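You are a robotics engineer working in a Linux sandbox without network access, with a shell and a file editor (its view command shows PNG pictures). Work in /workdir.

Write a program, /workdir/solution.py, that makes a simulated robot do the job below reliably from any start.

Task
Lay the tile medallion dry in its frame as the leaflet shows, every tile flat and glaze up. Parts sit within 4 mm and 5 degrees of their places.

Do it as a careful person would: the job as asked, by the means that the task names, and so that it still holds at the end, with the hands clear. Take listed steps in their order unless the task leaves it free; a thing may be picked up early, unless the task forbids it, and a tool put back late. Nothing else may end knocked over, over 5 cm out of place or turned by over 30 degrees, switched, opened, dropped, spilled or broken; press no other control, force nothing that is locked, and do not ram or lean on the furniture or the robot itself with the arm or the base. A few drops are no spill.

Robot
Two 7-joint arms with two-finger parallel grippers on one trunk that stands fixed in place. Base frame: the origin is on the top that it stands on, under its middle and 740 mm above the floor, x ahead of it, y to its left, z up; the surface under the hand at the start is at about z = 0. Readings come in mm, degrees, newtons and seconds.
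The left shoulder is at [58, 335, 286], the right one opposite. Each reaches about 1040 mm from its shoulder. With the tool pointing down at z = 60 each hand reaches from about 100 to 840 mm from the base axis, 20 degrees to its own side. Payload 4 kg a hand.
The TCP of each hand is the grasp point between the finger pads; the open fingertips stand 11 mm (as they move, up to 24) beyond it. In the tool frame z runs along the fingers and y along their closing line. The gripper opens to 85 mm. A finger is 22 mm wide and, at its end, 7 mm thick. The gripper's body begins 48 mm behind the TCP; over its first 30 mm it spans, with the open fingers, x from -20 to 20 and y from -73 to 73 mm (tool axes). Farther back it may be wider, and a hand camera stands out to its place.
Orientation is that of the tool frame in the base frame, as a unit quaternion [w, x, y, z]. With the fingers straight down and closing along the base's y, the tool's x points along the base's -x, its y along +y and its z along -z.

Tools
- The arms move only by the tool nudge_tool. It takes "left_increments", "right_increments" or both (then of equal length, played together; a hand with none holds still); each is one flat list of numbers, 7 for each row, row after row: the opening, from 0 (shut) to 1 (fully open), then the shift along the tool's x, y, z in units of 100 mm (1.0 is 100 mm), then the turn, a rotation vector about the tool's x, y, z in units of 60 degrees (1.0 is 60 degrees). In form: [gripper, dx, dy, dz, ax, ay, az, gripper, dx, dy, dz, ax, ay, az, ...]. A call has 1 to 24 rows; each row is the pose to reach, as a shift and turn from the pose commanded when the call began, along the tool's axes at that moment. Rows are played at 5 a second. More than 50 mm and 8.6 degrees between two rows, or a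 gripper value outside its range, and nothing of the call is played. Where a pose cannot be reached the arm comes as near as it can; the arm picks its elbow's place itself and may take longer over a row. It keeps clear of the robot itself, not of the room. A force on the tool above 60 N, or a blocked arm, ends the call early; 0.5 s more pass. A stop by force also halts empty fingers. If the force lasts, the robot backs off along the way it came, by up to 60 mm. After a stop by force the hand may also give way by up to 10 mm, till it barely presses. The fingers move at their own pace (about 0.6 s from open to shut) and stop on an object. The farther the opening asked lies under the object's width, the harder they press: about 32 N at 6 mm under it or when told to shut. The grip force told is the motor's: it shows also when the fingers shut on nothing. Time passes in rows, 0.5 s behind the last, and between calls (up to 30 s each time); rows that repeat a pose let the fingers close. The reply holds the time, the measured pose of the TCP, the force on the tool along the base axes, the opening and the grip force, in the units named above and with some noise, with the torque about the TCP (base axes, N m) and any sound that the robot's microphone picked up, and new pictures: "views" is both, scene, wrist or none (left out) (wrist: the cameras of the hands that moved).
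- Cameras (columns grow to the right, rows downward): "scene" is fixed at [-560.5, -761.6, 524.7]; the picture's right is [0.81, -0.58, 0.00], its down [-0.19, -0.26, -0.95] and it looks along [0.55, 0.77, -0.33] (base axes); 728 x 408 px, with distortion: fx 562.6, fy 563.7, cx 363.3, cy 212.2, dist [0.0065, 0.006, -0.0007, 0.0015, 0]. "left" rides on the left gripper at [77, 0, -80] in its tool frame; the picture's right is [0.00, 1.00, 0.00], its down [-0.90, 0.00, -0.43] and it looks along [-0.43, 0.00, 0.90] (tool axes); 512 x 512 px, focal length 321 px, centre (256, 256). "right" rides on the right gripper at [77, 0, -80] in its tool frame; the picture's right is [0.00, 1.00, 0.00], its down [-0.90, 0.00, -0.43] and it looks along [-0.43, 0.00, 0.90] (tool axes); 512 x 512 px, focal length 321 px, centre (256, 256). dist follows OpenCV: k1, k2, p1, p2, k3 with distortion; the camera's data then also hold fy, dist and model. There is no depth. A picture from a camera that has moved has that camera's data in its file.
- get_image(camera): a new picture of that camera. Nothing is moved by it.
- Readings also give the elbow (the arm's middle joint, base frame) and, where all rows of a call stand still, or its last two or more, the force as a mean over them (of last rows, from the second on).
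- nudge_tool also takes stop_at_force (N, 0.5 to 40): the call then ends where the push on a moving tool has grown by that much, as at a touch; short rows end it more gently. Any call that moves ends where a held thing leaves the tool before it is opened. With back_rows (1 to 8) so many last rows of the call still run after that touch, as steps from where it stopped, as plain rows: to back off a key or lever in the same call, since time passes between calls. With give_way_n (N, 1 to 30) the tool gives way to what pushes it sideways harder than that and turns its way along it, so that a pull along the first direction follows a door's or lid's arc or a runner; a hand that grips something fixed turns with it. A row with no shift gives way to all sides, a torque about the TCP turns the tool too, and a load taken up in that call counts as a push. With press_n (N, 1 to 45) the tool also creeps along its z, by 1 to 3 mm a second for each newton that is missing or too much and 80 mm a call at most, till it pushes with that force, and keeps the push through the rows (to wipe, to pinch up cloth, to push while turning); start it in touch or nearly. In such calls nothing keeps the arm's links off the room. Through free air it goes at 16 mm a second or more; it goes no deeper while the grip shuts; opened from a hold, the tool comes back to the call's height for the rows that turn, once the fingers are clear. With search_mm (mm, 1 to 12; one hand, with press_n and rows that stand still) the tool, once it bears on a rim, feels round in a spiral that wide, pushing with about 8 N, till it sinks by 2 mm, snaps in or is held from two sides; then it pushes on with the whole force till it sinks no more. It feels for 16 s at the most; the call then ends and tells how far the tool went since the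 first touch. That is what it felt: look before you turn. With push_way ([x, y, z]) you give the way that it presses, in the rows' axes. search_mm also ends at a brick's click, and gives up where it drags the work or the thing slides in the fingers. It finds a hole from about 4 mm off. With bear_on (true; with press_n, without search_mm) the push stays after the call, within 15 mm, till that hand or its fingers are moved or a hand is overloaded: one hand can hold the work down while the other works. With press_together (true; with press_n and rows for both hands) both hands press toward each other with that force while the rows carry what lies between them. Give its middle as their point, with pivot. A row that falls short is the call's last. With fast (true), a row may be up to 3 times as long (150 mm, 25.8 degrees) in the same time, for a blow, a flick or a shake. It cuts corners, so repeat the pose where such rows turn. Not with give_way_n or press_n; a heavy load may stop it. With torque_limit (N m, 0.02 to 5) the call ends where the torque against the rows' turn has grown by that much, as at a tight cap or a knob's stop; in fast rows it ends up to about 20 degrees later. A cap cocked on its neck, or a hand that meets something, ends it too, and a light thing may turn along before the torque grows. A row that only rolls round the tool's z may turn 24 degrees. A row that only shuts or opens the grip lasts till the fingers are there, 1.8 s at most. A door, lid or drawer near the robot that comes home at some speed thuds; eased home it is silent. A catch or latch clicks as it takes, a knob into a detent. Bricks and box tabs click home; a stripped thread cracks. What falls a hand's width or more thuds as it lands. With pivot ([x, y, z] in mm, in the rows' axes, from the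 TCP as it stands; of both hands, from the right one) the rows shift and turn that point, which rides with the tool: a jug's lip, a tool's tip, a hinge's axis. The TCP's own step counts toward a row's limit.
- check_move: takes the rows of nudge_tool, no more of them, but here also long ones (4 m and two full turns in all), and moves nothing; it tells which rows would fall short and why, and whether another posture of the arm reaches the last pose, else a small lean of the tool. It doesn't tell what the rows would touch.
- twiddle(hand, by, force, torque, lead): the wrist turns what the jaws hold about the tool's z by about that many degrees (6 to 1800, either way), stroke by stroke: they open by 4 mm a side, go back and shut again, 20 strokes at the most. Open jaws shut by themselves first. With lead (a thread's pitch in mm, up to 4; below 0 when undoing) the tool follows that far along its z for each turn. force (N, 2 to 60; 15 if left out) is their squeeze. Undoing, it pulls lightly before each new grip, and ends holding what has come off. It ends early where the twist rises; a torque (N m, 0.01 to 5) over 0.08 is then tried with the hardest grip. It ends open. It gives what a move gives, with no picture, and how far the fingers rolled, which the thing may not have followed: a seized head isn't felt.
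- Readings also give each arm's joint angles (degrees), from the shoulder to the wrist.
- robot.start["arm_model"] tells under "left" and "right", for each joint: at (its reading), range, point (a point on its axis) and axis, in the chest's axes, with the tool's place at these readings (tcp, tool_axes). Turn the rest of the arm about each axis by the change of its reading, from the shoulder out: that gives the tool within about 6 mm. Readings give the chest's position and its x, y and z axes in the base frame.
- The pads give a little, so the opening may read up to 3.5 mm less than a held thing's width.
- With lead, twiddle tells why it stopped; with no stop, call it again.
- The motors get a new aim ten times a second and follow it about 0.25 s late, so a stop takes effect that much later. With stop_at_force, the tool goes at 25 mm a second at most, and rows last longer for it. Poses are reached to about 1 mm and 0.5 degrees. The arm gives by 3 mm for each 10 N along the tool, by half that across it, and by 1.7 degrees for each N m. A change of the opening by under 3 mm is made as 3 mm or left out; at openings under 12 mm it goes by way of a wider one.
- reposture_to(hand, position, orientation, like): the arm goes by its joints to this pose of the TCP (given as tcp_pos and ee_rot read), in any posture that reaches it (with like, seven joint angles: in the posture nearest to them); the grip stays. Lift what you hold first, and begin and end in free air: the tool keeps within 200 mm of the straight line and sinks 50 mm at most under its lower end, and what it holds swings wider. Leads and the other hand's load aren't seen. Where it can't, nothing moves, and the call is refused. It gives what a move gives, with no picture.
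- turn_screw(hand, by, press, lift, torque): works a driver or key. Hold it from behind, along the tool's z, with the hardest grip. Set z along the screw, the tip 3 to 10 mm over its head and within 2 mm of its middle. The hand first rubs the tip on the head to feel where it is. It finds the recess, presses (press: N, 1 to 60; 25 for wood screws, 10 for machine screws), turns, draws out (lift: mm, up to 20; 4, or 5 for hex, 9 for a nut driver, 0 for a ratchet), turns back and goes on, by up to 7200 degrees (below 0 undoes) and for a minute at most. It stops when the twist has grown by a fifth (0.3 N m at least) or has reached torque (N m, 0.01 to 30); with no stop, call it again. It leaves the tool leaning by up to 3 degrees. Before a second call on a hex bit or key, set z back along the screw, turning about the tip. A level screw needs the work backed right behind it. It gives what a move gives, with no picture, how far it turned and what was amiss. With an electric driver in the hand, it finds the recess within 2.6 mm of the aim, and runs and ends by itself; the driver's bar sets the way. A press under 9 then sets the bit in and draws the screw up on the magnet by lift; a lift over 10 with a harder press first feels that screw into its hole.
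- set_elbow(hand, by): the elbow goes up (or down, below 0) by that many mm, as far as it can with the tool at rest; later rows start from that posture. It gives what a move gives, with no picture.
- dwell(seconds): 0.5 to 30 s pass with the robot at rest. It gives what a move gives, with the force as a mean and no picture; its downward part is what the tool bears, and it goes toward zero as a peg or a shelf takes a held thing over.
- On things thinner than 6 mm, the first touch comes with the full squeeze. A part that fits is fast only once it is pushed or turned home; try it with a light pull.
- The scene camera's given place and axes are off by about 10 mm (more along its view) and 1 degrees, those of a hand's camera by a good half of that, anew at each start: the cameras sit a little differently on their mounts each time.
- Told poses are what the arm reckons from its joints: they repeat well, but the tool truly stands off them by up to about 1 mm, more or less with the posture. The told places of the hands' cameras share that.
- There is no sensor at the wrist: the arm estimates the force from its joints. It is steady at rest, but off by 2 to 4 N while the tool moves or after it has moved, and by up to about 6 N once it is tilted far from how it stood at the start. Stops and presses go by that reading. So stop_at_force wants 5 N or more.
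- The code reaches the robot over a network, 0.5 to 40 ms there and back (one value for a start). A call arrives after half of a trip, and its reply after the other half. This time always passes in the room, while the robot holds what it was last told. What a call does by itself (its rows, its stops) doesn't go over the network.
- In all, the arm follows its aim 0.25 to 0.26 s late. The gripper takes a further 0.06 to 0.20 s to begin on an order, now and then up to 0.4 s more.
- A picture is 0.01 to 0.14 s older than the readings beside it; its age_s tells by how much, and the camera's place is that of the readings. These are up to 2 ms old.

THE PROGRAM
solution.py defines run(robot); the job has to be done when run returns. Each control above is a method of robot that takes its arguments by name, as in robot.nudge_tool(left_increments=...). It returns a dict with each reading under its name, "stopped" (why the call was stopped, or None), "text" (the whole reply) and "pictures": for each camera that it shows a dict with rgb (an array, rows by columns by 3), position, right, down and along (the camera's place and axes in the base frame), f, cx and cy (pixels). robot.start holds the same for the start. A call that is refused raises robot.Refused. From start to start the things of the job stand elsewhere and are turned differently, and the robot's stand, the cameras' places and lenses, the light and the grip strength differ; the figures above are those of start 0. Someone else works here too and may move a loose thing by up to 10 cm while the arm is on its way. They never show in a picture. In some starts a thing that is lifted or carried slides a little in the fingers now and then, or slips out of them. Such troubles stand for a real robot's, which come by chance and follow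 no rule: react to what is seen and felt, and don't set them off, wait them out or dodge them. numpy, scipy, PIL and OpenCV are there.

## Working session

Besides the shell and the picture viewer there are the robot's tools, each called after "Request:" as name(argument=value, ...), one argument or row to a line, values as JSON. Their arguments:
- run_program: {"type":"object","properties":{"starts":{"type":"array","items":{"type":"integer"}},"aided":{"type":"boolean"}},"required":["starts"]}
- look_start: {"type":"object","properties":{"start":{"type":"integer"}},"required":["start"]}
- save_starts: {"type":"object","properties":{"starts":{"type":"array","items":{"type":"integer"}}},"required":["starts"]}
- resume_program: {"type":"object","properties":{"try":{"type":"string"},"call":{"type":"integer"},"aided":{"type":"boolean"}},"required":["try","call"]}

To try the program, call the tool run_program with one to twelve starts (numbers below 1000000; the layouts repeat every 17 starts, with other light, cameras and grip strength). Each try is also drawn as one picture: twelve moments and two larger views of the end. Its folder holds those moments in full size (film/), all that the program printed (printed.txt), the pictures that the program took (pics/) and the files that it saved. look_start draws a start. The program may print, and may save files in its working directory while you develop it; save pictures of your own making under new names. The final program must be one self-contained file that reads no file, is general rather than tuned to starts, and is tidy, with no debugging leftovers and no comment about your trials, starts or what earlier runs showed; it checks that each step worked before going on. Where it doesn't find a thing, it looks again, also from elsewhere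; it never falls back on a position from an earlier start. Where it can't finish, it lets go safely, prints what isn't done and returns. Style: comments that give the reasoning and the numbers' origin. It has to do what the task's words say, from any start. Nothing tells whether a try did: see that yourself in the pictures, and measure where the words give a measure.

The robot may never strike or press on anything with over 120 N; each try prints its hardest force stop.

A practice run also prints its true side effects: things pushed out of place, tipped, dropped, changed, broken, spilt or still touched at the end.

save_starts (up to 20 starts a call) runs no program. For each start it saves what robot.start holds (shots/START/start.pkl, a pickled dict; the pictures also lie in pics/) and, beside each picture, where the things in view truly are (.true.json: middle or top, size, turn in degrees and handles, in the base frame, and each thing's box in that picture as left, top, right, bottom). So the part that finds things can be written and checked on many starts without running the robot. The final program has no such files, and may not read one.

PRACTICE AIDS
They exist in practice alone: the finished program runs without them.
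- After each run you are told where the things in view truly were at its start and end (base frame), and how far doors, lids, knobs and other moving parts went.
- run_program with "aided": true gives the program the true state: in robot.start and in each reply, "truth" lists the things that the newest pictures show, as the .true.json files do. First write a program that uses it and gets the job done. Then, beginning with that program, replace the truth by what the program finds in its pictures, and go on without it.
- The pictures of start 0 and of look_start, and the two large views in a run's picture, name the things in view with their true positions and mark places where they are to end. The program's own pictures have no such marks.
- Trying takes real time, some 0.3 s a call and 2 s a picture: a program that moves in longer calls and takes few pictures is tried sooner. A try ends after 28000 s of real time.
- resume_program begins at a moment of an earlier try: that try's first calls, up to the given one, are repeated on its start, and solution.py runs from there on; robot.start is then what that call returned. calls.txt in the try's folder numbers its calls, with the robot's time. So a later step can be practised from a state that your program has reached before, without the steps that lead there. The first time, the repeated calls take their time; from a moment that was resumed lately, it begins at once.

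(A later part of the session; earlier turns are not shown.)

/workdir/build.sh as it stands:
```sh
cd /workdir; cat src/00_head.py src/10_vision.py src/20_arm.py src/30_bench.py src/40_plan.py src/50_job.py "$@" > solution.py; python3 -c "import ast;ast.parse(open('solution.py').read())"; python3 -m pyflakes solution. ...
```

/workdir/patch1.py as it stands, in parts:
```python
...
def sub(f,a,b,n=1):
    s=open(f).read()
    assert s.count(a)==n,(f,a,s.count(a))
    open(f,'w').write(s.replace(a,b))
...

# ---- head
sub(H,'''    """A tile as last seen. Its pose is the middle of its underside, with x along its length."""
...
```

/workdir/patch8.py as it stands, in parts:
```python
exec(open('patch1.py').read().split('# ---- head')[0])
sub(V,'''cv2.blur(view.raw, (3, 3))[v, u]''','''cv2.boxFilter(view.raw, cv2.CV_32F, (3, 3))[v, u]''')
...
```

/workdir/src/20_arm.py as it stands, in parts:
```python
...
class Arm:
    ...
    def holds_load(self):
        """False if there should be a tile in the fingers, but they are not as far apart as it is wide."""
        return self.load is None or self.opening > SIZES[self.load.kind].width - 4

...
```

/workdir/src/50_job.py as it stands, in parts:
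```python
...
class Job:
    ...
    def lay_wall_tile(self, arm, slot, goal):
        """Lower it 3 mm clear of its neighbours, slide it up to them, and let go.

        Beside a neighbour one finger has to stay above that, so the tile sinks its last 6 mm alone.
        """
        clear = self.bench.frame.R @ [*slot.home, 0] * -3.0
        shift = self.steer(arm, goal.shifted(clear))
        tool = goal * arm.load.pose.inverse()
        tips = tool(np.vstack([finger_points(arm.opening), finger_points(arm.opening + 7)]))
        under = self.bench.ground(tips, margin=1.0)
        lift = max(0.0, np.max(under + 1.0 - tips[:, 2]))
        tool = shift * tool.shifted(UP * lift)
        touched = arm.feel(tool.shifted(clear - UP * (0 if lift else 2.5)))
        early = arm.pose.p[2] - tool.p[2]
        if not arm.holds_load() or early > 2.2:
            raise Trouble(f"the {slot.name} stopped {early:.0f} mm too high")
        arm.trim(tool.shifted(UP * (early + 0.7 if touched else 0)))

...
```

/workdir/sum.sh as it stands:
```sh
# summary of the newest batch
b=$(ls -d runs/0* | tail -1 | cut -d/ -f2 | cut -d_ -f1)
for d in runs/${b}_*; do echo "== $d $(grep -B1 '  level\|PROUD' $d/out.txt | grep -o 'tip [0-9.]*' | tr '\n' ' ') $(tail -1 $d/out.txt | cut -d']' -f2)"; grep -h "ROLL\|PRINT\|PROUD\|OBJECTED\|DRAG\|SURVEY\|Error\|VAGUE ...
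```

Request:
run_program(
  starts=[119,120,121,122,123,124],
)

```text
start 119: the program ran to its end; ended at 569 s after 435 calls; force stops 0; side effects: none; picture: runs/018_start119/film.png
truly, at the start (base frame, mm): blue star tile middle [311.0, -186.0, 5.0], turned 105.0 degrees; green wall tile middle [191.0, 485.0, 5.0], turned 28.0 degrees; brown pencil tile middle [457.0, 373.0, 10.0], turned -67.0 degrees; cream wall tile middle [372.0, 90.0, 5.0], turned -131.0 degrees; brown pencil tile middle [165.0, 645.0, 10.0], turned -162.0 degrees; green wall tile middle [214.0, 34.0, 5.0], turned -10.0 degrees; brown pencil tile middle [363.0, -27.0, 10.0], turned -178.0 degrees; cream wall tile middle [416.0, 578.0, 5.0], turned 20.0 degrees; brown pencil tile middle [97.0, -135.0, 10.0], turned -132.0 degrees; leaflet middle [666.0, 228.0, 133.0], turned -90.0 degrees
truly, at the end (base frame, mm): blue star tile middle [311.0, 260.0, 17.0], turned 90.0 degrees; green wall tile middle [260.0, 285.0, 17.0], turned 90.0 degrees; brown pencil tile middle [317.0, 342.0, 22.0], turned 0.0 degrees; cream wall tile middle [335.0, 310.0, 17.0], turned -180.0 degrees; brown pencil tile middle [302.0, 178.0, 22.0], turned 180.0 degrees; green wall tile middle [360.0, 235.0, 17.0], turned 90.0 degrees; brown pencil tile middle [393.0, 253.0, 22.0], turned -90.0 degrees; cream wall tile middle [286.0, 210.0, 17.0], turned 0.0 degrees; brown pencil tile middle [228.0, 267.0, 22.0], turned -90.0 degrees
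All nine tiles lie in their places.

start 120: the program ran to its end; ended at 639 s after 492 calls; force stops 0; side effects: none; picture: runs/018_start120/film.png
truly, at the start (base frame, mm): blue star tile middle [434.0, -145.0, 5.0], turned 39.0 degrees; green wall tile middle [289.0, 232.0, 5.0], turned 103.0 degrees; brown pencil tile middle [191.0, 480.0, 10.0], turned -175.0 degrees; cream wall tile middle [178.0, -178.0, 5.0], turned 162.0 degrees; green wall tile middle [246.0, -277.0, 5.0], turned -4.0 degrees; brown pencil tile middle [264.0, -341.0, 10.0], turned 9.0 degrees; cream wall tile middle [444.0, 333.0, 5.0], turned 38.0 degrees; brown pencil tile middle [397.0, -464.0, 10.0], turned 48.0 degrees; leaflet middle [612.0, 18.0, 133.0], turned -85.0 degrees
truly, at the end (base frame, mm): blue star tile middle [311.0, 9.0, 17.0], turned 90.0 degrees; green wall tile middle [262.0, 35.0, 17.0], turned 90.0 degrees; brown pencil tile middle [302.0, -73.0, 22.0], turned 180.0 degrees; cream wall tile middle [336.0, 59.0, 17.0], turned 180.0 degrees; brown pencil tile middle [392.0, 2.0, 22.0], turned 90.0 degrees; green wall tile middle [360.0, -15.0, 17.0], turned -90.0 degrees; brown pencil tile middle [318.0, 91.0, 22.0], turned 0.0 degrees; cream wall tile middle [285.0, -40.0, 17.0], turned 0.0 degrees; brown pencil tile middle [227.0, 18.0, 22.0], turned 90.0 degrees
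All nine tiles lie in their places.

start 121: the program ran to its end; ended at 554 s after 430 calls; force stops 0; side effects: none; picture: runs/018_start121/film.png
truly, at the start (base frame, mm): blue star tile middle [306.0, -1.0, 5.0], turned 78.0 degrees; green wall tile middle [206.0, 387.0, 5.0], turned 135.0 degrees; brown pencil tile middle [449.0, 457.0, 10.0], turned -172.0 degrees; cream wall tile middle [474.0, 123.0, 5.0], turned 107.0 degrees; brown pencil tile middle [197.0, 587.0, 10.0], turned -109.0 degrees; green wall tile middle [114.0, -104.0, 5.0], turned -148.0 degrees; brown pencil tile middle [451.0, -184.0, 10.0], turned 2.0 degrees; cream wall tile middle [455.0, 357.0, 5.0], turned 44.0 degrees; brown pencil tile middle [350.0, -274.0, 10.0], turned 135.0 degrees; leaflet middle [629.0, 210.0, 133.0], turned -91.0 degrees
truly, at the end (base frame, mm): blue star tile middle [311.0, 161.0, 17.0], turned 0.0 degrees; green wall tile middle [261.0, 184.0, 17.0], turned 90.0 degrees; brown pencil tile middle [318.0, 242.0, 22.0], turned 180.0 degrees; cream wall tile middle [286.0, 110.0, 17.0], turned -180.0 degrees; brown pencil tile middle [303.0, 78.0, 22.0], turned -180.0 degrees; green wall tile middle [360.0, 136.0, 17.0], turned -90.0 degrees; brown pencil tile middle [393.0, 152.0, 22.0], turned 90.0 degrees; cream wall tile middle [335.0, 210.0, 17.0], turned 0.0 degrees; brown pencil tile middle [228.0, 167.0, 22.0], turned -90.0 degrees
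All nine tiles lie in their places.

start 122: the program ran to its end; ended at 609 s after 456 calls; force stops 0; side effects: none; picture: runs/018_start122/film.png
truly, at the start (base frame, mm): blue star tile middle [499.0, -84.0, 5.0], turned -6.0 degrees; green wall tile middle [229.0, 606.0, 5.0], turned 120.0 degrees; brown pencil tile middle [249.0, 412.0, 10.0], turned 93.0 degrees; cream wall tile middle [152.0, -19.0, 5.0], turned 179.0 degrees; brown pencil tile middle [381.0, 519.0, 10.0], turned 76.0 degrees; green wall tile middle [340.0, -120.0, 5.0], turned -33.0 degrees; brown pencil tile middle [152.0, -125.0, 10.0], turned -164.0 degrees; cream wall tile middle [154.0, 406.0, 5.0], turned 10.0 degrees; brown pencil tile middle [315.0, -286.0, 10.0], turned 14.0 degrees; leaflet middle [596.0, 258.0, 133.0], turned -95.0 degrees
truly, at the end (base frame, mm): blue star tile middle [311.0, 159.0, 17.0], turned 0.0 degrees; green wall tile middle [261.0, 184.0, 17.0], turned -90.0 degrees; brown pencil tile middle [318.0, 242.0, 22.0], turned 0.0 degrees; cream wall tile middle [335.0, 209.0, 17.0], turned -180.0 degrees; brown pencil tile middle [302.0, 78.0, 22.0], turned 0.0 degrees; green wall tile middle [360.0, 135.0, 17.0], turned -90.0 degrees; brown pencil tile middle [392.0, 153.0, 22.0], turned -90.0 degrees; cream wall tile middle [286.0, 110.0, 17.0], turned -180.0 degrees; brown pencil tile middle [229.0, 167.0, 22.0], turned 90.0 degrees
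All nine tiles lie in their places.

start 123: the program ran to its end; ended at 619 s after 458 calls; force stops 0; side effects: none; picture: runs/018_start123/film.png
truly, at the start (base frame, mm): blue star tile middle [335.0, -302.0, 5.0], turned 166.0 degrees; green wall tile middle [248.0, 134.0, 5.0], turned -84.0 degrees; brown pencil tile middle [42.0, 214.0, 10.0], turned -37.0 degrees; cream wall tile middle [157.0, -307.0, 5.0], turned -88.0 degrees; brown pencil tile middle [297.0, 346.0, 10.0], turned 174.0 degrees; green wall tile middle [429.0, -307.0, 5.0], turned 107.0 degrees; brown pencil tile middle [333.0, -445.0, 10.0], turned 153.0 degrees; cream wall tile middle [394.0, 133.0, 5.0], turned 8.0 degrees; brown pencil tile middle [268.0, -302.0, 10.0], turned 90.0 degrees; leaflet middle [567.0, -7.0, 133.0], turned -91.0 degrees
truly, at the end (base frame, mm): blue star tile middle [261.0, -91.0, 17.0], turned 90.0 degrees; green wall tile middle [212.0, -66.0, 17.0], turned -90.0 degrees; brown pencil tile middle [268.0, -7.0, 22.0], turned -180.0 degrees; cream wall tile middle [236.0, -141.0, 17.0], turned 0.0 degrees; brown pencil tile middle [252.0, -173.0, 22.0], turned 0.0 degrees; green wall tile middle [310.0, -114.0, 17.0], turned 90.0 degrees; brown pencil tile middle [179.0, -82.0, 22.0], turned -90.0 degrees; cream wall tile middle [286.0, -40.0, 17.0], turned 180.0 degrees; brown pencil tile middle [342.0, -98.0, 22.0], turned 90.0 degrees
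All nine tiles lie in their places.

start 124: the program ran to its end; ended at 527 s after 400 calls; force stops 0; side effects: none; picture: runs/018_start124/film.png
truly, at the start (base frame, mm): blue star tile middle [61.0, 77.0, 5.0], turned -173.0 degrees; green wall tile middle [566.0, 253.0, 5.0], turned -15.0 degrees; brown pencil tile middle [712.0, 1.0, 10.0], turned -13.0 degrees; cream wall tile middle [279.0, 76.0, 5.0], turned -142.0 degrees; brown pencil tile middle [751.0, 125.0, 10.0], turned 119.0 degrees; green wall tile middle [318.0, -103.0, 5.0], turned -68.0 degrees; brown pencil tile middle [152.0, 229.0, 10.0], turned 108.0 degrees; cream wall tile middle [728.0, 306.0, 5.0], turned 85.0 degrees; brown pencil tile middle [300.0, -7.0, 10.0], turned 177.0 degrees; leaflet middle [515.0, -291.0, 133.0], turned -178.0 degrees
truly, at the end (base frame, mm): blue star tile middle [509.0, 39.0, 17.0], turned -90.0 degrees; green wall tile middle [535.0, 90.0, 17.0], turned 0.0 degrees; brown pencil tile middle [593.0, 33.0, 22.0], turned -90.0 degrees; cream wall tile middle [460.0, 65.0, 17.0], turned -90.0 degrees; brown pencil tile middle [517.0, 122.0, 22.0], turned 180.0 degrees; green wall tile middle [486.0, -10.0, 17.0], turned 0.0 degrees; brown pencil tile middle [428.0, 46.0, 22.0], turned 90.0 degrees; cream wall tile middle [560.0, 16.0, 17.0], turned 90.0 degrees; brown pencil tile middle [502.0, -43.0, 22.0], turned -180.0 degrees
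All nine tiles lie in their places.
```

```bash
cd /workdir && sh sum.sh
```

```text
== runs/018_start119 tip 32.2 tip 31.7 tip 32.3 tip 31.7   real 385 MB 246
== runs/018_start120 tip 31.5 tip 31.5 tip 31.6 tip 31.2   real 412 MB 250
[85 133s v22] PRINT Setback:  (stopped in row 6 (left hand): the held thing left the tool; the commanded pose is now the measured 
[221 279s v49] DRAG ((3.7), 0.0)
[232 295s v51] DRAG ((2.3), 0.0)
[327 422s v67] PRINT Setback:  (stopped in row 3 (left hand): the held thing left the tool; the commanded pose is now the measured
[475 614s v89] DRAG ((2.1), 0.1)
== runs/018_start121 tip 32.1 tip 32.0 tip 32.1 tip 32.1   real 360 MB 246
[204 272s v45] PRINT Setback:  (stopped in row 3 (right hand): the held thing left the tool; the commanded pose is now the measure
[239 312s v52] DRAG ((2.0), 0.6)
[250 327s v54] DRAG ((2.5), 0.2)
== runs/018_start122 tip 32.0 tip 32.0 tip 32.0 tip 31.9   real 401 MB 256
[230 317s v48] PRINT Setback:  (stopped in row 20 (right hand): the held thing left the tool; the commanded pose is now the measur
[246 332s v50] PRINT Setback:  (stopped in row 3 (right hand): the held thing left the tool; the commanded pose is now the measure
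[336 447s v65] PRINT Setback:  (stopped in row 3 (right hand): the held thing left the tool; the commanded pose is now the measure
== runs/018_start123 tip 31.2 tip 32.1 tip 32.0 tip 31.1   real 403 MB 248
[119 174s v30] PRINT Setback: the star tile stopped 3 mm too high.
[232 326s v50] OBJECTED left [ 156.8 -271.8 64.8] [ 400.3 -252.5 24.8] 14
[233 326s v50] OBJECTED left [ 156.8 -271.8 64.8] [ 156.8 -271.8 24.8] 2
[249 349s v51] PRINT Setback: the left arm has no way to [ 75. -180. 67.].
[323 444s v64] OBJECTED right [ 62.8 198.2 127.3] [ 62.8 198.2 127.3] 1
[445 598s v83] DRAG ((2.4), 0.5)
== runs/018_start124 tip 31.6 tip 31.5 tip 31.5 tip 31.7   real 341 MB 237
[102 156s v27] PRINT Setback: the star tile is no longer where it was seen.
```

```bash
cd /workdir && for s in 120 121 122; do echo == $s; grep -v "  shift \[\|reply: every\|  laid\|as far as\|set_elbow\|PRINT" runs/018_start$s/out.txt | grep -B4 -A2 "stopped:" | sed 's/  */ /g; s/; the commanded.*//' | cut -c1-150; done; echo; grep -v "  shift \[\|reply: every\|  laid\|as far as\|set_elbow" runs/018_start123/out.txt | grep -B7 -A8 "no way to\|too high" | sed 's/  */ /g' | cut -c1-220
```

```text
== 120
[64 95s v19] ===== upper green tile
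[71 117s v20] pick left cost 0.2 [ 244.1 -277.2 0. 175.3 -0. -0. ] grip 0.0 [0. 0.] final 
[77 124s v21] feel True left [ 0. -0.4 2.6] tip -0.5 load None
[82 129s v22] load 49.2 [-0.9 0.1 -5.1 -0. 0. -0. ] at [ 244. -276.5 40.1 175.4 -0.1 0. ] 
[85 133s v22] stopped: stopped in row 6 (left hand): the held thing left the tool
[87 135s v22] ===== upper green tile
[97 140s v25] pick left cost 0.7 [ 292.6 -207.4 0. 152.3 -0. -0. ] grip -21.0 [ 0. -5.] final 
--
[308 394s v64] level 
[309 394s v65] ===== left pencil tile
[318 411s v66] pick left cost 1.3 [ 263.3 -341. -0.1 8.5 0. 0. ] grip -4.0 [ 0. -5.] final 
[324 418s v67] feel False left [0.1 0.2 2.4] tip -0.8 load None
[327 422s v67] stopped: stopped in row 3 (left hand): the held thing left the tool
[329 425s v67] ===== left pencil tile
[334 432s v68] pick left cost 1.5 [ 262.8 -341.3 -0.1 -169.5 0. 0. ] grip 6.0 [ 0. -5.] final 
== 121
[187 255s v42] feel False left [-0.2 0.3 -0.8] tip 22.2 load 17.2
[191 259s v43] ===== right cream tile
[195 262s v44] pick right cost 2.3 [474.2 124.6 -0. -72.7 0. 0. ] grip -2.0 [ 0. -5.] final 
[201 268s v45] feel True left [0.5 0.6 3.6] tip 0.4 load None
[204 272s v45] stopped: stopped in row 3 (right hand): the held thing left the tool
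[206 275s v45] ===== right cream tile
[212 284s v46] pick right cost 2.5 [474.6 124.4 -0. 108.3 0. -0. ] grip 8.0 [ 0. -5.] final 
== 122
[207 283s v45] ===== right cream tile
[215 298s v46] pick right cost 0.1 [101.6 149.9 0. -29.7 -0. -0. ] grip 0.0 [0. 0.] final 
[222 305s v47] feel True left [0.9 0.1 3.1] tip 0.1 load None
[227 310s v48] load 48.8 [-0.4 -0.4 -5.2 0.1 -0.1 0. ] at [101. 150.5 39.9 -29.6 -0.1 0.3] 
[230 317s v48] stopped: stopped in row 20 (right hand): the held thing left the tool
[232 320s v48] ===== right cream tile
[235 321s v49] find True [255.6 117.7 21.4 23.7 -0.9 1.9] 
[236 321s v49] pick right cost 0.4 [ 255.6 117.7 21.4 -156.3 0.9 -1.9] grip 0.0 [0. 0.] final 
[243 328s v50] feel False left [-0.3 -0.1 -0.3] tip 27.6 load None
[246 332s v50] stopped: stopped in row 3 (right hand): the held thing left the tool
[248 335s v50] ===== right cream tile
[251 337s v51] find True [254.8 119.4 21.6 23.9 -0.8 1.7] 
--
[318 420s v62] level 
[319 420s v63] ===== left pencil tile
[327 435s v64] pick right cost 1.5 [249.8 412.3 -0.1 -87.1 -0. 0. ] grip 42.0 [0. 5.] final 
[333 443s v65] feel True left [-0.1 0.6 3.5] tip 0.4 load None
[336 447s v65] stopped: stopped in row 3 (right hand): the held thing left the tool
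[338 450s v65] ===== left pencil tile
[342 453s v66] pick right cost 4.5 [249.8 411.5 -0. -87.2 -0. 0. ] grip 42.0 [0. 5.] final 

[96 150s v25] ===== star tile
[100 152s v26] pick left cost 0.2 [ 335.2 -302. 0. 75.9 0. 0. ] grip 6.0 [0. 0.] final 
[107 159s v27] feel False left [ 0.4 -0.2 2.6] tip -0.6 load None
[112 165s v28] load 48.8 [-6.4 -0.5 -4.9 0.2 0.1 0. ] at [ 334.5 -301.6 39.7 75.7 0.1 0. ] 
[115 170s v29] load 48.8 [-6.8 -0.2 -5. -0. 0.2 0. ] at [256.9 -90.1 39.4 179.4 0. -0.4] 
[117 172s v30] load 48.8 [-6.9 -0.2 -5. -0.1 0.1 -0. ] at [256.9 -90.2 26.1 179.9 0. -0.2] 
[119 174s v30] feel True left [ 0.2 -0.1 5.1] tip 19.7 load 14.9
[119 174s v30] PRINT Setback: the star tile stopped 3 mm too high.
[124 184s v30] feel True left [-0.6 -0.3 8.6] tip 6.4 load 1.6
[126 187s v30] put down [ 69.8 -150.3 -179.8]
[131 193s v31] ===== star tile
[135 196s v32] pick left cost 0.1 [ 69. -150.7 -0.1 0.1 -0. -0. ] grip 0.0 [0. 0.] final 
[145 211s v33] feel True left [0.2 0.1 2.8] tip -0.6 load None
[150 217s v34] load 49.1 [ 0.5 -0.3 -5. -0.3 0. 0. ] at [ 69.2 -152.1 39.7 -0.2 0.1 0. ] 
[156 227s v35] load 49.1 [ 0.5 -0.6 -5.1 -0.4 0.1 0. ] at [256.1 -90.5 40.1 179.8 0.2 -0.1] 
[158 228s v36] load 49.1 [ 0.4 -0.7 -5.1 -0.4 0.1 0. ] at [256.6 -90.2 26.5 179.8 0.2 -0.1] 
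--
[224 311s v49] ===== right cream tile
[232 326s v50] reply: left hand would fall short row 10 (row 10: the arm would meet the robot's body; short by 26.0 mm and 0.0 degrees; another posture of the arm reaches the last pose)
[232 326s v50] OBJECTED left [ 156.8 -271.8 64.8] [ 400.3 -252.5 24.8] 14
[233 326s v50] reply: left hand would fall short row 10 (row 10: the arm would meet the robot's body; short by 26.0 mm and 0.0 degrees; no clear posture reaches the last pose from here; it does with 
[233 326s v50] OBJECTED left [ 156.8 -271.8 64.8] [ 156.8 -271.8 24.8] 2
[234 326s v50] pick left cost 7.2 [ 157.3 -306.7 0. -88. -0. 0. ] grip -35.0 [-12. -12.] relay [ 40. -180. 180.] 
[244 343s v51] feel False left [0.1 0. 2.3] tip -0.5 load None
[249 349s v51] PRINT Setback: the left arm has no way to [ 75. -180. 67.].
[251 355s v51] feel False left [ 0.4 -1. 7.1] tip 3.9 load 0.3
[253 359s v51] put down [ 370.5 -301.2 -120.1]
[258 366s v52] ===== right cream tile
[262 368s v53] pick left cost 0.5 [ 372.1 -302.8 0.1 62.6 -0. -0. ] grip 11.0 [0. 5.] final 
[269 376s v54] feel False left [ 0.1 -0.2 2.2] tip -0.7 load None
[274 381s v55] load 48.8 [-8.6 -0.6 -8.2 -0. -5. 0. ] at [ 371.9 -302.9 39.7 62.6 -0.1 -0.2] 
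[277 387s v56] load 48.8 [-8.8 -0.6 -8.2 -0.1 -5. 0. ] at [ 231.6 -143.2 40.1 -179.9 0.2 -0.2] 
[279 388s v57] load 48.8 [-8.8 -0.6 -8.2 -0.1 -5. 0. ] at [ 231.6 -143.8 26.3 -180. 0.2 -0.2] 
```

```bash
cd /workdir && python3 - <<'EOF'
exec(open('patch1.py').read().split('# ---- head')[0])
sub(J,'''        if not arm.holds_load() or early > 2.2:
''','''        # It may have slid down the pads by 5 mm; on a rail or a neighbour it would stand 8 or 10 mm high.
        if not arm.holds_load() or early > max(2.2, 5.5 - lift):
''')
EOF
sh build.sh src/dev.py
```

```text
2177 solution.py
```

Request:
run_program(
  starts=[125,126,127,128,129,130],
)

```text
start 125: the program ran to its end; ended at 548 s after 413 calls; force stops 0; side effects: none; picture: runs/019_start125/film.png
truly, at the start (base frame, mm): blue star tile middle [492.0, -77.0, 5.0], turned 31.0 degrees; green wall tile middle [256.0, 157.0, 5.0], turned -46.0 degrees; brown pencil tile middle [323.0, 408.0, 10.0], turned 176.0 degrees; cream wall tile middle [227.0, -263.0, 5.0], turned -152.0 degrees; brown pencil tile middle [438.0, 136.0, 10.0], turned -12.0 degrees; green wall tile middle [402.0, -384.0, 5.0], turned -82.0 degrees; brown pencil tile middle [230.0, -376.0, 10.0], turned 2.0 degrees; cream wall tile middle [532.0, 269.0, 5.0], turned -128.0 degrees; brown pencil tile middle [222.0, -439.0, 10.0], turned 179.0 degrees; leaflet middle [653.0, -79.0, 133.0], turned -93.0 degrees
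truly, at the end (base frame, mm): blue star tile middle [310.0, -39.0, 17.0], turned -180.0 degrees; green wall tile middle [360.0, -64.0, 17.0], turned -90.0 degrees; brown pencil tile middle [318.0, 42.0, 22.0], turned 180.0 degrees; cream wall tile middle [335.0, 10.0, 17.0], turned -180.0 degrees; brown pencil tile middle [391.0, -48.0, 22.0], turned 90.0 degrees; green wall tile middle [261.0, -15.0, 17.0], turned 90.0 degrees; brown pencil tile middle [302.0, -122.0, 22.0], turned 0.0 degrees; cream wall tile middle [286.0, -89.0, 17.0], turned -180.0 degrees; brown pencil tile middle [228.0, -33.0, 22.0], turned -90.0 degrees
All nine tiles lie in their places.

start 126: the program ran to its end; ended at 564 s after 427 calls; force stops 0; side effects: none; picture: runs/019_start126/film.png
truly, at the start (base frame, mm): blue star tile middle [521.0, -128.0, 5.0], turned 161.0 degrees; green wall tile middle [789.0, -29.0, 5.0], turned 24.0 degrees; brown pencil tile middle [675.0, 97.0, 10.0], turned 104.0 degrees; cream wall tile middle [327.0, 101.0, 5.0], turned -146.0 degrees; brown pencil tile middle [931.0, 159.0, 10.0], turned -75.0 degrees; green wall tile middle [342.0, -35.0, 5.0], turned -102.0 degrees; brown pencil tile middle [197.0, -41.0, 10.0], turned -94.0 degrees; cream wall tile middle [752.0, 157.0, 5.0], turned -97.0 degrees; brown pencil tile middle [63.0, 150.0, 10.0], turned 0.0 degrees; leaflet middle [452.0, -299.0, 133.0], turned 177.0 degrees
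truly, at the end (base frame, mm): blue star tile middle [511.0, 40.0, 17.0], turned 180.0 degrees; green wall tile middle [536.0, 89.0, 17.0], turned 0.0 degrees; brown pencil tile middle [502.0, -42.0, 22.0], turned 180.0 degrees; cream wall tile middle [560.0, 15.0, 17.0], turned -90.0 degrees; brown pencil tile middle [428.0, 48.0, 22.0], turned -90.0 degrees; green wall tile middle [485.0, -10.0, 17.0], turned 0.0 degrees; brown pencil tile middle [518.0, 121.0, 22.0], turned 0.0 degrees; cream wall tile middle [462.0, 64.0, 17.0], turned -90.0 degrees; brown pencil tile middle [592.0, 32.0, 22.0], turned -90.0 degrees; leaflet middle [452.0, -299.0, 133.0], turned 177.0 degrees
All nine tiles lie in their places.

start 127: the program ran to its end; ended at 490 s after 388 calls; force stops 0; side effects: none; picture: runs/019_start127/film.png
truly, at the start (base frame, mm): blue star tile middle [206.0, -198.0, 5.0], turned -137.0 degrees; green wall tile middle [291.0, 469.0, 5.0], turned -136.0 degrees; brown pencil tile middle [268.0, 267.0, 10.0], turned 137.0 degrees; brown pencil tile middle [293.0, 366.0, 10.0], turned -12.0 degrees; green wall tile middle [437.0, -51.0, 5.0], turned -102.0 degrees; brown pencil tile middle [335.0, -377.0, 10.0], turned -178.0 degrees; brown pencil tile middle [426.0, -256.0, 10.0], turned 4.0 degrees; leaflet middle [612.0, 75.0, 133.0], turned -89.0 degrees
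truly, at the end (base frame, mm): blue star tile middle [261.0, 10.0, 17.0], turned -90.0 degrees; green wall tile middle [210.0, 35.0, 17.0], turned 90.0 degrees; brown pencil tile middle [342.0, 2.0, 22.0], turned 90.0 degrees; cream wall tile middle [235.0, -39.0, 17.0], turned 0.0 degrees; brown pencil tile middle [253.0, -72.0, 22.0], turned 0.0 degrees; green wall tile middle [310.0, -15.0, 17.0], turned -90.0 degrees; brown pencil tile middle [178.0, 18.0, 22.0], turned -90.0 degrees; cream wall tile middle [285.0, 60.0, 17.0], turned 180.0 degrees; brown pencil tile middle [268.0, 92.0, 22.0], turned 0.0 degrees
All nine tiles lie in their places.

start 128: the program ran to its end; ended at 528 s after 408 calls; force stops 0; side effects: none; picture: runs/019_start128/film.png
truly, at the start (base frame, mm): blue star tile middle [306.0, 62.0, 5.0], turned 97.0 degrees; green wall tile middle [214.0, 432.0, 5.0], turned -111.0 degrees; brown pencil tile middle [427.0, 510.0, 10.0], turned 65.0 degrees; cream wall tile middle [490.0, 259.0, 5.0], turned 91.0 degrees; brown pencil tile middle [152.0, 544.0, 10.0], turned -9.0 degrees; green wall tile middle [341.0, -69.0, 5.0], turned 91.0 degrees; brown pencil tile middle [313.0, -181.0, 10.0], turned -25.0 degrees; cream wall tile middle [235.0, 710.0, 5.0], turned 14.0 degrees; brown pencil tile middle [153.0, 53.0, 10.0], turned 99.0 degrees; leaflet middle [647.0, 251.0, 133.0], turned -89.0 degrees
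truly, at the end (base frame, mm): blue star tile middle [311.0, 260.0, 17.0], turned 0.0 degrees; green wall tile middle [261.0, 285.0, 17.0], turned -90.0 degrees; brown pencil tile middle [317.0, 342.0, 22.0], turned 0.0 degrees; cream wall tile middle [285.0, 210.0, 17.0], turned 0.0 degrees; brown pencil tile middle [302.0, 178.0, 22.0], turned -180.0 degrees; green wall tile middle [360.0, 236.0, 17.0], turned 90.0 degrees; brown pencil tile middle [229.0, 268.0, 22.0], turned 90.0 degrees; cream wall tile middle [335.0, 310.0, 17.0], turned 0.0 degrees; brown pencil tile middle [392.0, 252.0, 22.0], turned 90.0 degrees
All nine tiles lie in their places.

start 129: the program ran to its end; ended at 492 s after 390 calls; force stops 0; side effects: none; picture: runs/019_start129/film.png
truly, at the start (base frame, mm): blue star tile middle [419.0, 108.0, 5.0], turned 100.0 degrees; green wall tile middle [201.0, 307.0, 5.0], turned -5.0 degrees; brown pencil tile middle [381.0, 401.0, 10.0], turned -135.0 degrees; cream wall tile middle [361.0, -82.0, 5.0], turned -88.0 degrees; brown pencil tile middle [276.0, 529.0, 10.0], turned 5.0 degrees; green wall tile middle [275.0, -163.0, 5.0], turned 108.0 degrees; brown pencil tile middle [375.0, -396.0, 10.0], turned -24.0 degrees; cream wall tile middle [199.0, 426.0, 5.0], turned -2.0 degrees; brown pencil tile middle [-4.0, -200.0, 10.0], turned 81.0 degrees; leaflet middle [578.0, 115.0, 133.0], turned -94.0 degrees
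truly, at the end (base frame, mm): blue star tile middle [261.0, 110.0, 17.0], turned 90.0 degrees; green wall tile middle [310.0, 85.0, 17.0], turned 90.0 degrees; brown pencil tile middle [268.0, 192.0, 22.0], turned -180.0 degrees; cream wall tile middle [285.0, 160.0, 17.0], turned -180.0 degrees; brown pencil tile middle [178.0, 117.0, 22.0], turned -90.0 degrees; green wall tile middle [210.0, 135.0, 17.0], turned 90.0 degrees; brown pencil tile middle [342.0, 103.0, 22.0], turned 90.0 degrees; cream wall tile middle [235.0, 60.0, 17.0], turned 0.0 degrees; brown pencil tile middle [252.0, 27.0, 22.0], turned 180.0 degrees
All nine tiles lie in their places.

start 130: the program ran to its end; ended at 489 s after 382 calls; force stops 0; side effects: none; picture: runs/019_start130/film.png
truly, at the start (base frame, mm): blue star tile middle [135.0, 92.0, 5.0], turned 66.0 degrees; green wall tile middle [475.0, 370.0, 5.0], turned -151.0 degrees; brown pencil tile middle [283.0, 423.0, 10.0], turned 87.0 degrees; cream wall tile middle [331.0, -329.0, 5.0], turned 32.0 degrees; brown pencil tile middle [225.0, 606.0, 10.0], turned -1.0 degrees; green wall tile middle [342.0, -58.0, 5.0], turned -136.0 degrees; brown pencil tile middle [115.0, -126.0, 10.0], turned -42.0 degrees; cream wall tile middle [199.0, 358.0, 5.0], turned -20.0 degrees; brown pencil tile middle [371.0, -164.0, 10.0], turned 4.0 degrees; leaflet middle [613.0, 72.0, 133.0], turned -89.0 degrees
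truly, at the end (base frame, mm): blue star tile middle [310.0, 160.0, 17.0], turned 0.0 degrees; green wall tile middle [260.0, 184.0, 17.0], turned 90.0 degrees; brown pencil tile middle [228.0, 167.0, 22.0], turned 90.0 degrees; cream wall tile middle [285.0, 110.0, 17.0], turned 0.0 degrees; brown pencil tile middle [303.0, 78.0, 22.0], turned 0.0 degrees; green wall tile middle [359.0, 135.0, 17.0], turned -90.0 degrees; brown pencil tile middle [318.0, 242.0, 22.0], turned 0.0 degrees; cream wall tile middle [334.0, 210.0, 17.0], turned 0.0 degrees; brown pencil tile middle [392.0, 152.0, 22.0], turned -90.0 degrees
All nine tiles lie in their places.
```

```bash
cd /workdir && sh sum.sh
```

```text
== runs/019_start125 tip 31.9 tip 31.9 tip 31.9 tip 32.1   real 369 MB 246
[99 149s v27] PRINT Setback: the star tile is no longer where it was seen.
== runs/019_start126 tip 32.2 tip 31.4 tip 32.2 tip 32.2   real 370 MB 237
[156 210s v37] DRAG ((2.0), 0.0)
[414 545s v78] DRAG ((3.0), 0.1)
== runs/019_start127 tip 32.1 tip 32.0 tip 32.0 tip 31.9   real 324 MB 248
== runs/019_start128 tip 31.8 tip 32.0 tip 31.8 tip 31.9   real 358 MB 246
[395 506s v76] DRAG ((2.0), 0.0)
== runs/019_start129 tip 31.9 tip 31.9 tip 31.9 tip 32.0   real 329 MB 251
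== runs/019_start130 tip 31.7 tip 31.9 tip 31.7 tip 31.6   real 326 MB 246
[120 163s v31] DRAG ((2.2), 0.3)
```

Request:
run_program(
  starts=[131,132,133,134,135],
)

```text
start 131: the program ran to its end; ended at 639 s after 496 calls; force stops 0; side effects: none; picture: runs/020_start131/film.png
truly, at the start (base frame, mm): blue star tile middle [399.0, -14.0, 5.0], turned -96.0 degrees; green wall tile middle [790.0, 258.0, 5.0], turned 95.0 degrees; brown pencil tile middle [533.0, -80.0, 10.0], turned -33.0 degrees; cream wall tile middle [366.0, 210.0, 5.0], turned 134.0 degrees; brown pencil tile middle [779.0, 34.0, 10.0], turned 35.0 degrees; green wall tile middle [173.0, 286.0, 5.0], turned 60.0 degrees; brown pencil tile middle [293.0, 50.0, 10.0], turned -48.0 degrees; cream wall tile middle [942.0, 188.0, 5.0], turned -141.0 degrees; brown pencil tile middle [164.0, 52.0, 10.0], turned -67.0 degrees; leaflet middle [594.0, -250.0, 133.0], turned -178.0 degrees
truly, at the end (base frame, mm): blue star tile middle [560.0, 89.0, 17.0], turned -180.0 degrees; green wall tile middle [585.0, 140.0, 17.0], turned 180.0 degrees; brown pencil tile middle [552.0, 7.0, 22.0], turned 0.0 degrees; cream wall tile middle [610.0, 65.0, 17.0], turned 90.0 degrees; brown pencil tile middle [479.0, 97.0, 22.0], turned 90.0 degrees; green wall tile middle [536.0, 40.0, 17.0], turned -180.0 degrees; brown pencil tile middle [641.0, 83.0, 22.0], turned -90.0 degrees; cream wall tile middle [511.0, 115.0, 17.0], turned -90.0 degrees; brown pencil tile middle [568.0, 173.0, 22.0], turned 0.0 degrees
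All nine tiles lie in their places.

start 132: the program ran to its end; ended at 512 s after 396 calls; force stops 0; side effects: none; picture: runs/020_start132/film.png
truly, at the start (base frame, mm): blue star tile middle [393.0, -209.0, 5.0], turned -59.0 degrees; brown pencil tile middle [311.0, 429.0, 10.0], turned 51.0 degrees; brown pencil tile middle [460.0, 90.0, 10.0], turned -87.0 degrees; green wall tile middle [308.0, -323.0, 5.0], turned -15.0 degrees; brown pencil tile middle [188.0, -255.0, 10.0], turned -87.0 degrees; cream wall tile middle [266.0, 268.0, 5.0], turned -38.0 degrees; brown pencil tile middle [348.0, -489.0, 10.0], turned 141.0 degrees; leaflet middle [629.0, -94.0, 133.0], turned -92.0 degrees
truly, at the end (base frame, mm): blue star tile middle [311.0, -40.0, 17.0], turned 90.0 degrees; green wall tile middle [260.0, -15.0, 17.0], turned 90.0 degrees; brown pencil tile middle [302.0, -122.0, 22.0], turned 0.0 degrees; cream wall tile middle [286.0, -89.0, 17.0], turned 0.0 degrees; brown pencil tile middle [393.0, -47.0, 22.0], turned -90.0 degrees; green wall tile middle [360.0, -65.0, 17.0], turned -90.0 degrees; brown pencil tile middle [317.0, 41.0, 22.0], turned 0.0 degrees; cream wall tile middle [335.0, 9.0, 17.0], turned -180.0 degrees; brown pencil tile middle [228.0, -32.0, 22.0], turned -90.0 degrees
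All nine tiles lie in their places.

start 133: the program ran to its end; ended at 566 s after 423 calls; force stops 0; side effects: none; picture: runs/020_start133/film.png
truly, at the start (base frame, mm): blue star tile middle [369.0, -26.0, 5.0], turned -176.0 degrees; green wall tile middle [145.0, 418.0, 5.0], turned -2.0 degrees; brown pencil tile middle [309.0, 488.0, 10.0], turned 155.0 degrees; cream wall tile middle [99.0, 168.0, 5.0], turned 40.0 degrees; brown pencil tile middle [470.0, 585.0, 10.0], turned 6.0 degrees; green wall tile middle [301.0, 61.0, 5.0], turned -165.0 degrees; brown pencil tile middle [207.0, -260.0, 10.0], turned 154.0 degrees; cream wall tile middle [190.0, 590.0, 5.0], turned 11.0 degrees; brown pencil tile middle [175.0, -70.0, 10.0], turned -135.0 degrees; leaflet middle [603.0, 294.0, 133.0], turned -83.0 degrees
truly, at the end (base frame, mm): blue star tile middle [312.0, 260.0, 17.0], turned -180.0 degrees; green wall tile middle [261.0, 285.0, 17.0], turned -90.0 degrees; brown pencil tile middle [303.0, 179.0, 22.0], turned -180.0 degrees; cream wall tile middle [335.0, 310.0, 17.0], turned 0.0 degrees; brown pencil tile middle [393.0, 252.0, 22.0], turned 90.0 degrees; green wall tile middle [361.0, 236.0, 17.0], turned -90.0 degrees; brown pencil tile middle [229.0, 268.0, 22.0], turned -90.0 degrees; cream wall tile middle [285.0, 211.0, 17.0], turned 0.0 degrees; brown pencil tile middle [318.0, 342.0, 22.0], turned 0.0 degrees
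All nine tiles lie in their places.

start 134: the program ran to its end; ended at 614 s after 461 calls; force stops 0; side effects: none; picture: runs/020_start134/film.png
truly, at the start (base frame, mm): blue star tile middle [271.0, -324.0, 5.0], turned 123.0 degrees; brown pencil tile middle [335.0, 350.0, 10.0], turned 155.0 degrees; cream wall tile middle [156.0, -31.0, 5.0], turned 176.0 degrees; brown pencil tile middle [167.0, 535.0, 10.0], turned 90.0 degrees; green wall tile middle [268.0, -124.0, 5.0], turned -95.0 degrees; brown pencil tile middle [411.0, -173.0, 10.0], turned 8.0 degrees; cream wall tile middle [394.0, 496.0, 5.0], turned 100.0 degrees; brown pencil tile middle [200.0, -235.0, 10.0], turned 16.0 degrees; leaflet middle [660.0, 96.0, 133.0], turned -91.0 degrees
truly, at the end (base frame, mm): blue star tile middle [311.0, 110.0, 17.0], turned 90.0 degrees; green wall tile middle [360.0, 85.0, 17.0], turned -90.0 degrees; brown pencil tile middle [228.0, 117.0, 22.0], turned 90.0 degrees; cream wall tile middle [335.0, 160.0, 17.0], turned 180.0 degrees; brown pencil tile middle [304.0, 28.0, 22.0], turned 0.0 degrees; green wall tile middle [261.0, 134.0, 17.0], turned -90.0 degrees; brown pencil tile middle [392.0, 102.0, 22.0], turned -90.0 degrees; cream wall tile middle [286.0, 60.0, 17.0], turned 0.0 degrees; brown pencil tile middle [318.0, 192.0, 22.0], turned 0.0 degrees
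All nine tiles lie in their places.

start 135: the program ran to its end; ended at 520 s after 390 calls; force stops 0; side effects: none; picture: runs/020_start135/film.png
truly, at the start (base frame, mm): blue star tile middle [370.0, -231.0, 5.0], turned 73.0 degrees; green wall tile middle [294.0, 172.0, 5.0], turned 140.0 degrees; brown pencil tile middle [247.0, 450.0, 10.0], turned 173.0 degrees; green wall tile middle [510.0, -297.0, 5.0], turned -88.0 degrees; brown pencil tile middle [242.0, -363.0, 10.0], turned -41.0 degrees; cream wall tile middle [113.0, 157.0, 5.0], turned -102.0 degrees; brown pencil tile middle [239.0, -492.0, 10.0], turned 27.0 degrees; leaflet middle [602.0, 17.0, 133.0], turned -83.0 degrees
truly, at the end (base frame, mm): blue star tile middle [310.0, -41.0, 17.0], turned -180.0 degrees; green wall tile middle [359.0, -65.0, 17.0], turned 90.0 degrees; brown pencil tile middle [392.0, -48.0, 22.0], turned -90.0 degrees; cream wall tile middle [285.0, -90.0, 17.0], turned -180.0 degrees; brown pencil tile middle [228.0, -33.0, 22.0], turned 90.0 degrees; green wall tile middle [260.0, -16.0, 17.0], turned -90.0 degrees; brown pencil tile middle [317.0, 41.0, 22.0], turned 0.0 degrees; cream wall tile middle [334.0, 9.0, 17.0], turned -180.0 degrees; brown pencil tile middle [303.0, -122.0, 22.0], turned 0.0 degrees
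All nine tiles lie in their places.
```

```bash
cd /workdir && sh sum.sh
```

```text
== runs/020_start131 tip 31.7 tip 31.1 tip 31.9 tip 32.0   real 341 MB 238
[67 108s v20] OBJECTED right [190.1 315.5 66.8] [568.1 40. 38.8] 14
[68 108s v20] OBJECTED right [190.1 315.5 66.8] [190.1 315.5 26.8] 2
[69 108s v20] OBJECTED right [188.2 312.4 66.8] [564.5 40. 38.8] 14
[70 108s v20] OBJECTED right [188.2 312.4 66.8] [188.2 312.4 26.8] 2
[71 108s v20] OBJECTED right [190.1 315.5 66.8] [568.1 40. 38.8] 14
[72 108s v20] OBJECTED right [190.1 315.5 66.8] [190.1 315.5 26.8] 2
[82 121s v21] PRINT Setback:  (stopped in row 3 (right hand): the held thing left the tool; the commanded pose is now the measured
[231 306s v47] PRINT Setback: the lower green tile stopped 0 mm too high.
[239 313s v49] DRAG ((4.3), 0.2)
[397 501s v74] PRINT Setback:  (stopped in row 7 (left hand): the held thing left the tool; the commanded pose is now the measured
== runs/020_start132 tip 32.1 tip 31.9 tip 32.0 tip 31.7   real 293 MB 243
[378 477s v74] DRAG ((3.0), 0.3)
== runs/020_start133 tip 32.0 tip 31.9 tip 32.5 tip 32.1   real 312 MB 246
== runs/020_start134 tip 31.8 tip 31.8 tip 31.9 tip 31.8   real 329 MB 247
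[123 174s v31] DRAG ((2.6), 0.3)
[137 198s v33] DRAG ((2.2), 0.1)
[182 252s v41] DRAG ((2.6), 0.3)
[196 275s v43] DRAG ((2.2), 0.0)
[207 288s v45] DRAG ((2.1), 0.1)
[290 384s v61] PRINT Setback: the pencil tile is no longer where it was seen.
== runs/020_start135 tip 31.8 tip 32.0 tip 32.0 tip 31.9   real 284 MB 248
```

```bash
cd /workdir && cat > ends.py <<'EOF'
import sys,glob,cv2,numpy as np
ims=[]
for d in sorted(sum((glob.glob(f'runs/{b}_start*') for b in sys.argv[1:]),[])):
    p=sorted([p for p in glob.glob(d+'/pics/*.png') if '/000_' not in p],key=lambda p:int(p.split('/')[-1].split('_')[0]))[-1]
    im=cv2.resize(cv2.imread(p)[:400,56:456],(270,270),interpolation=cv2.INTER_AREA); cv2.putText(im,d.split('start')[1],(4,16),0,.55,(0,255,255),2); ims.append(im)
while len(ims)%6: ims.append(ims[0]*0)
cv2.imwrite('v/ends.png',np.vstack([np.hstack(ims[i:i+6]) for i in range(0,len(ims),6)]))
EOF
python3 ends.py 018 019 020
```

```text
(no output)
```

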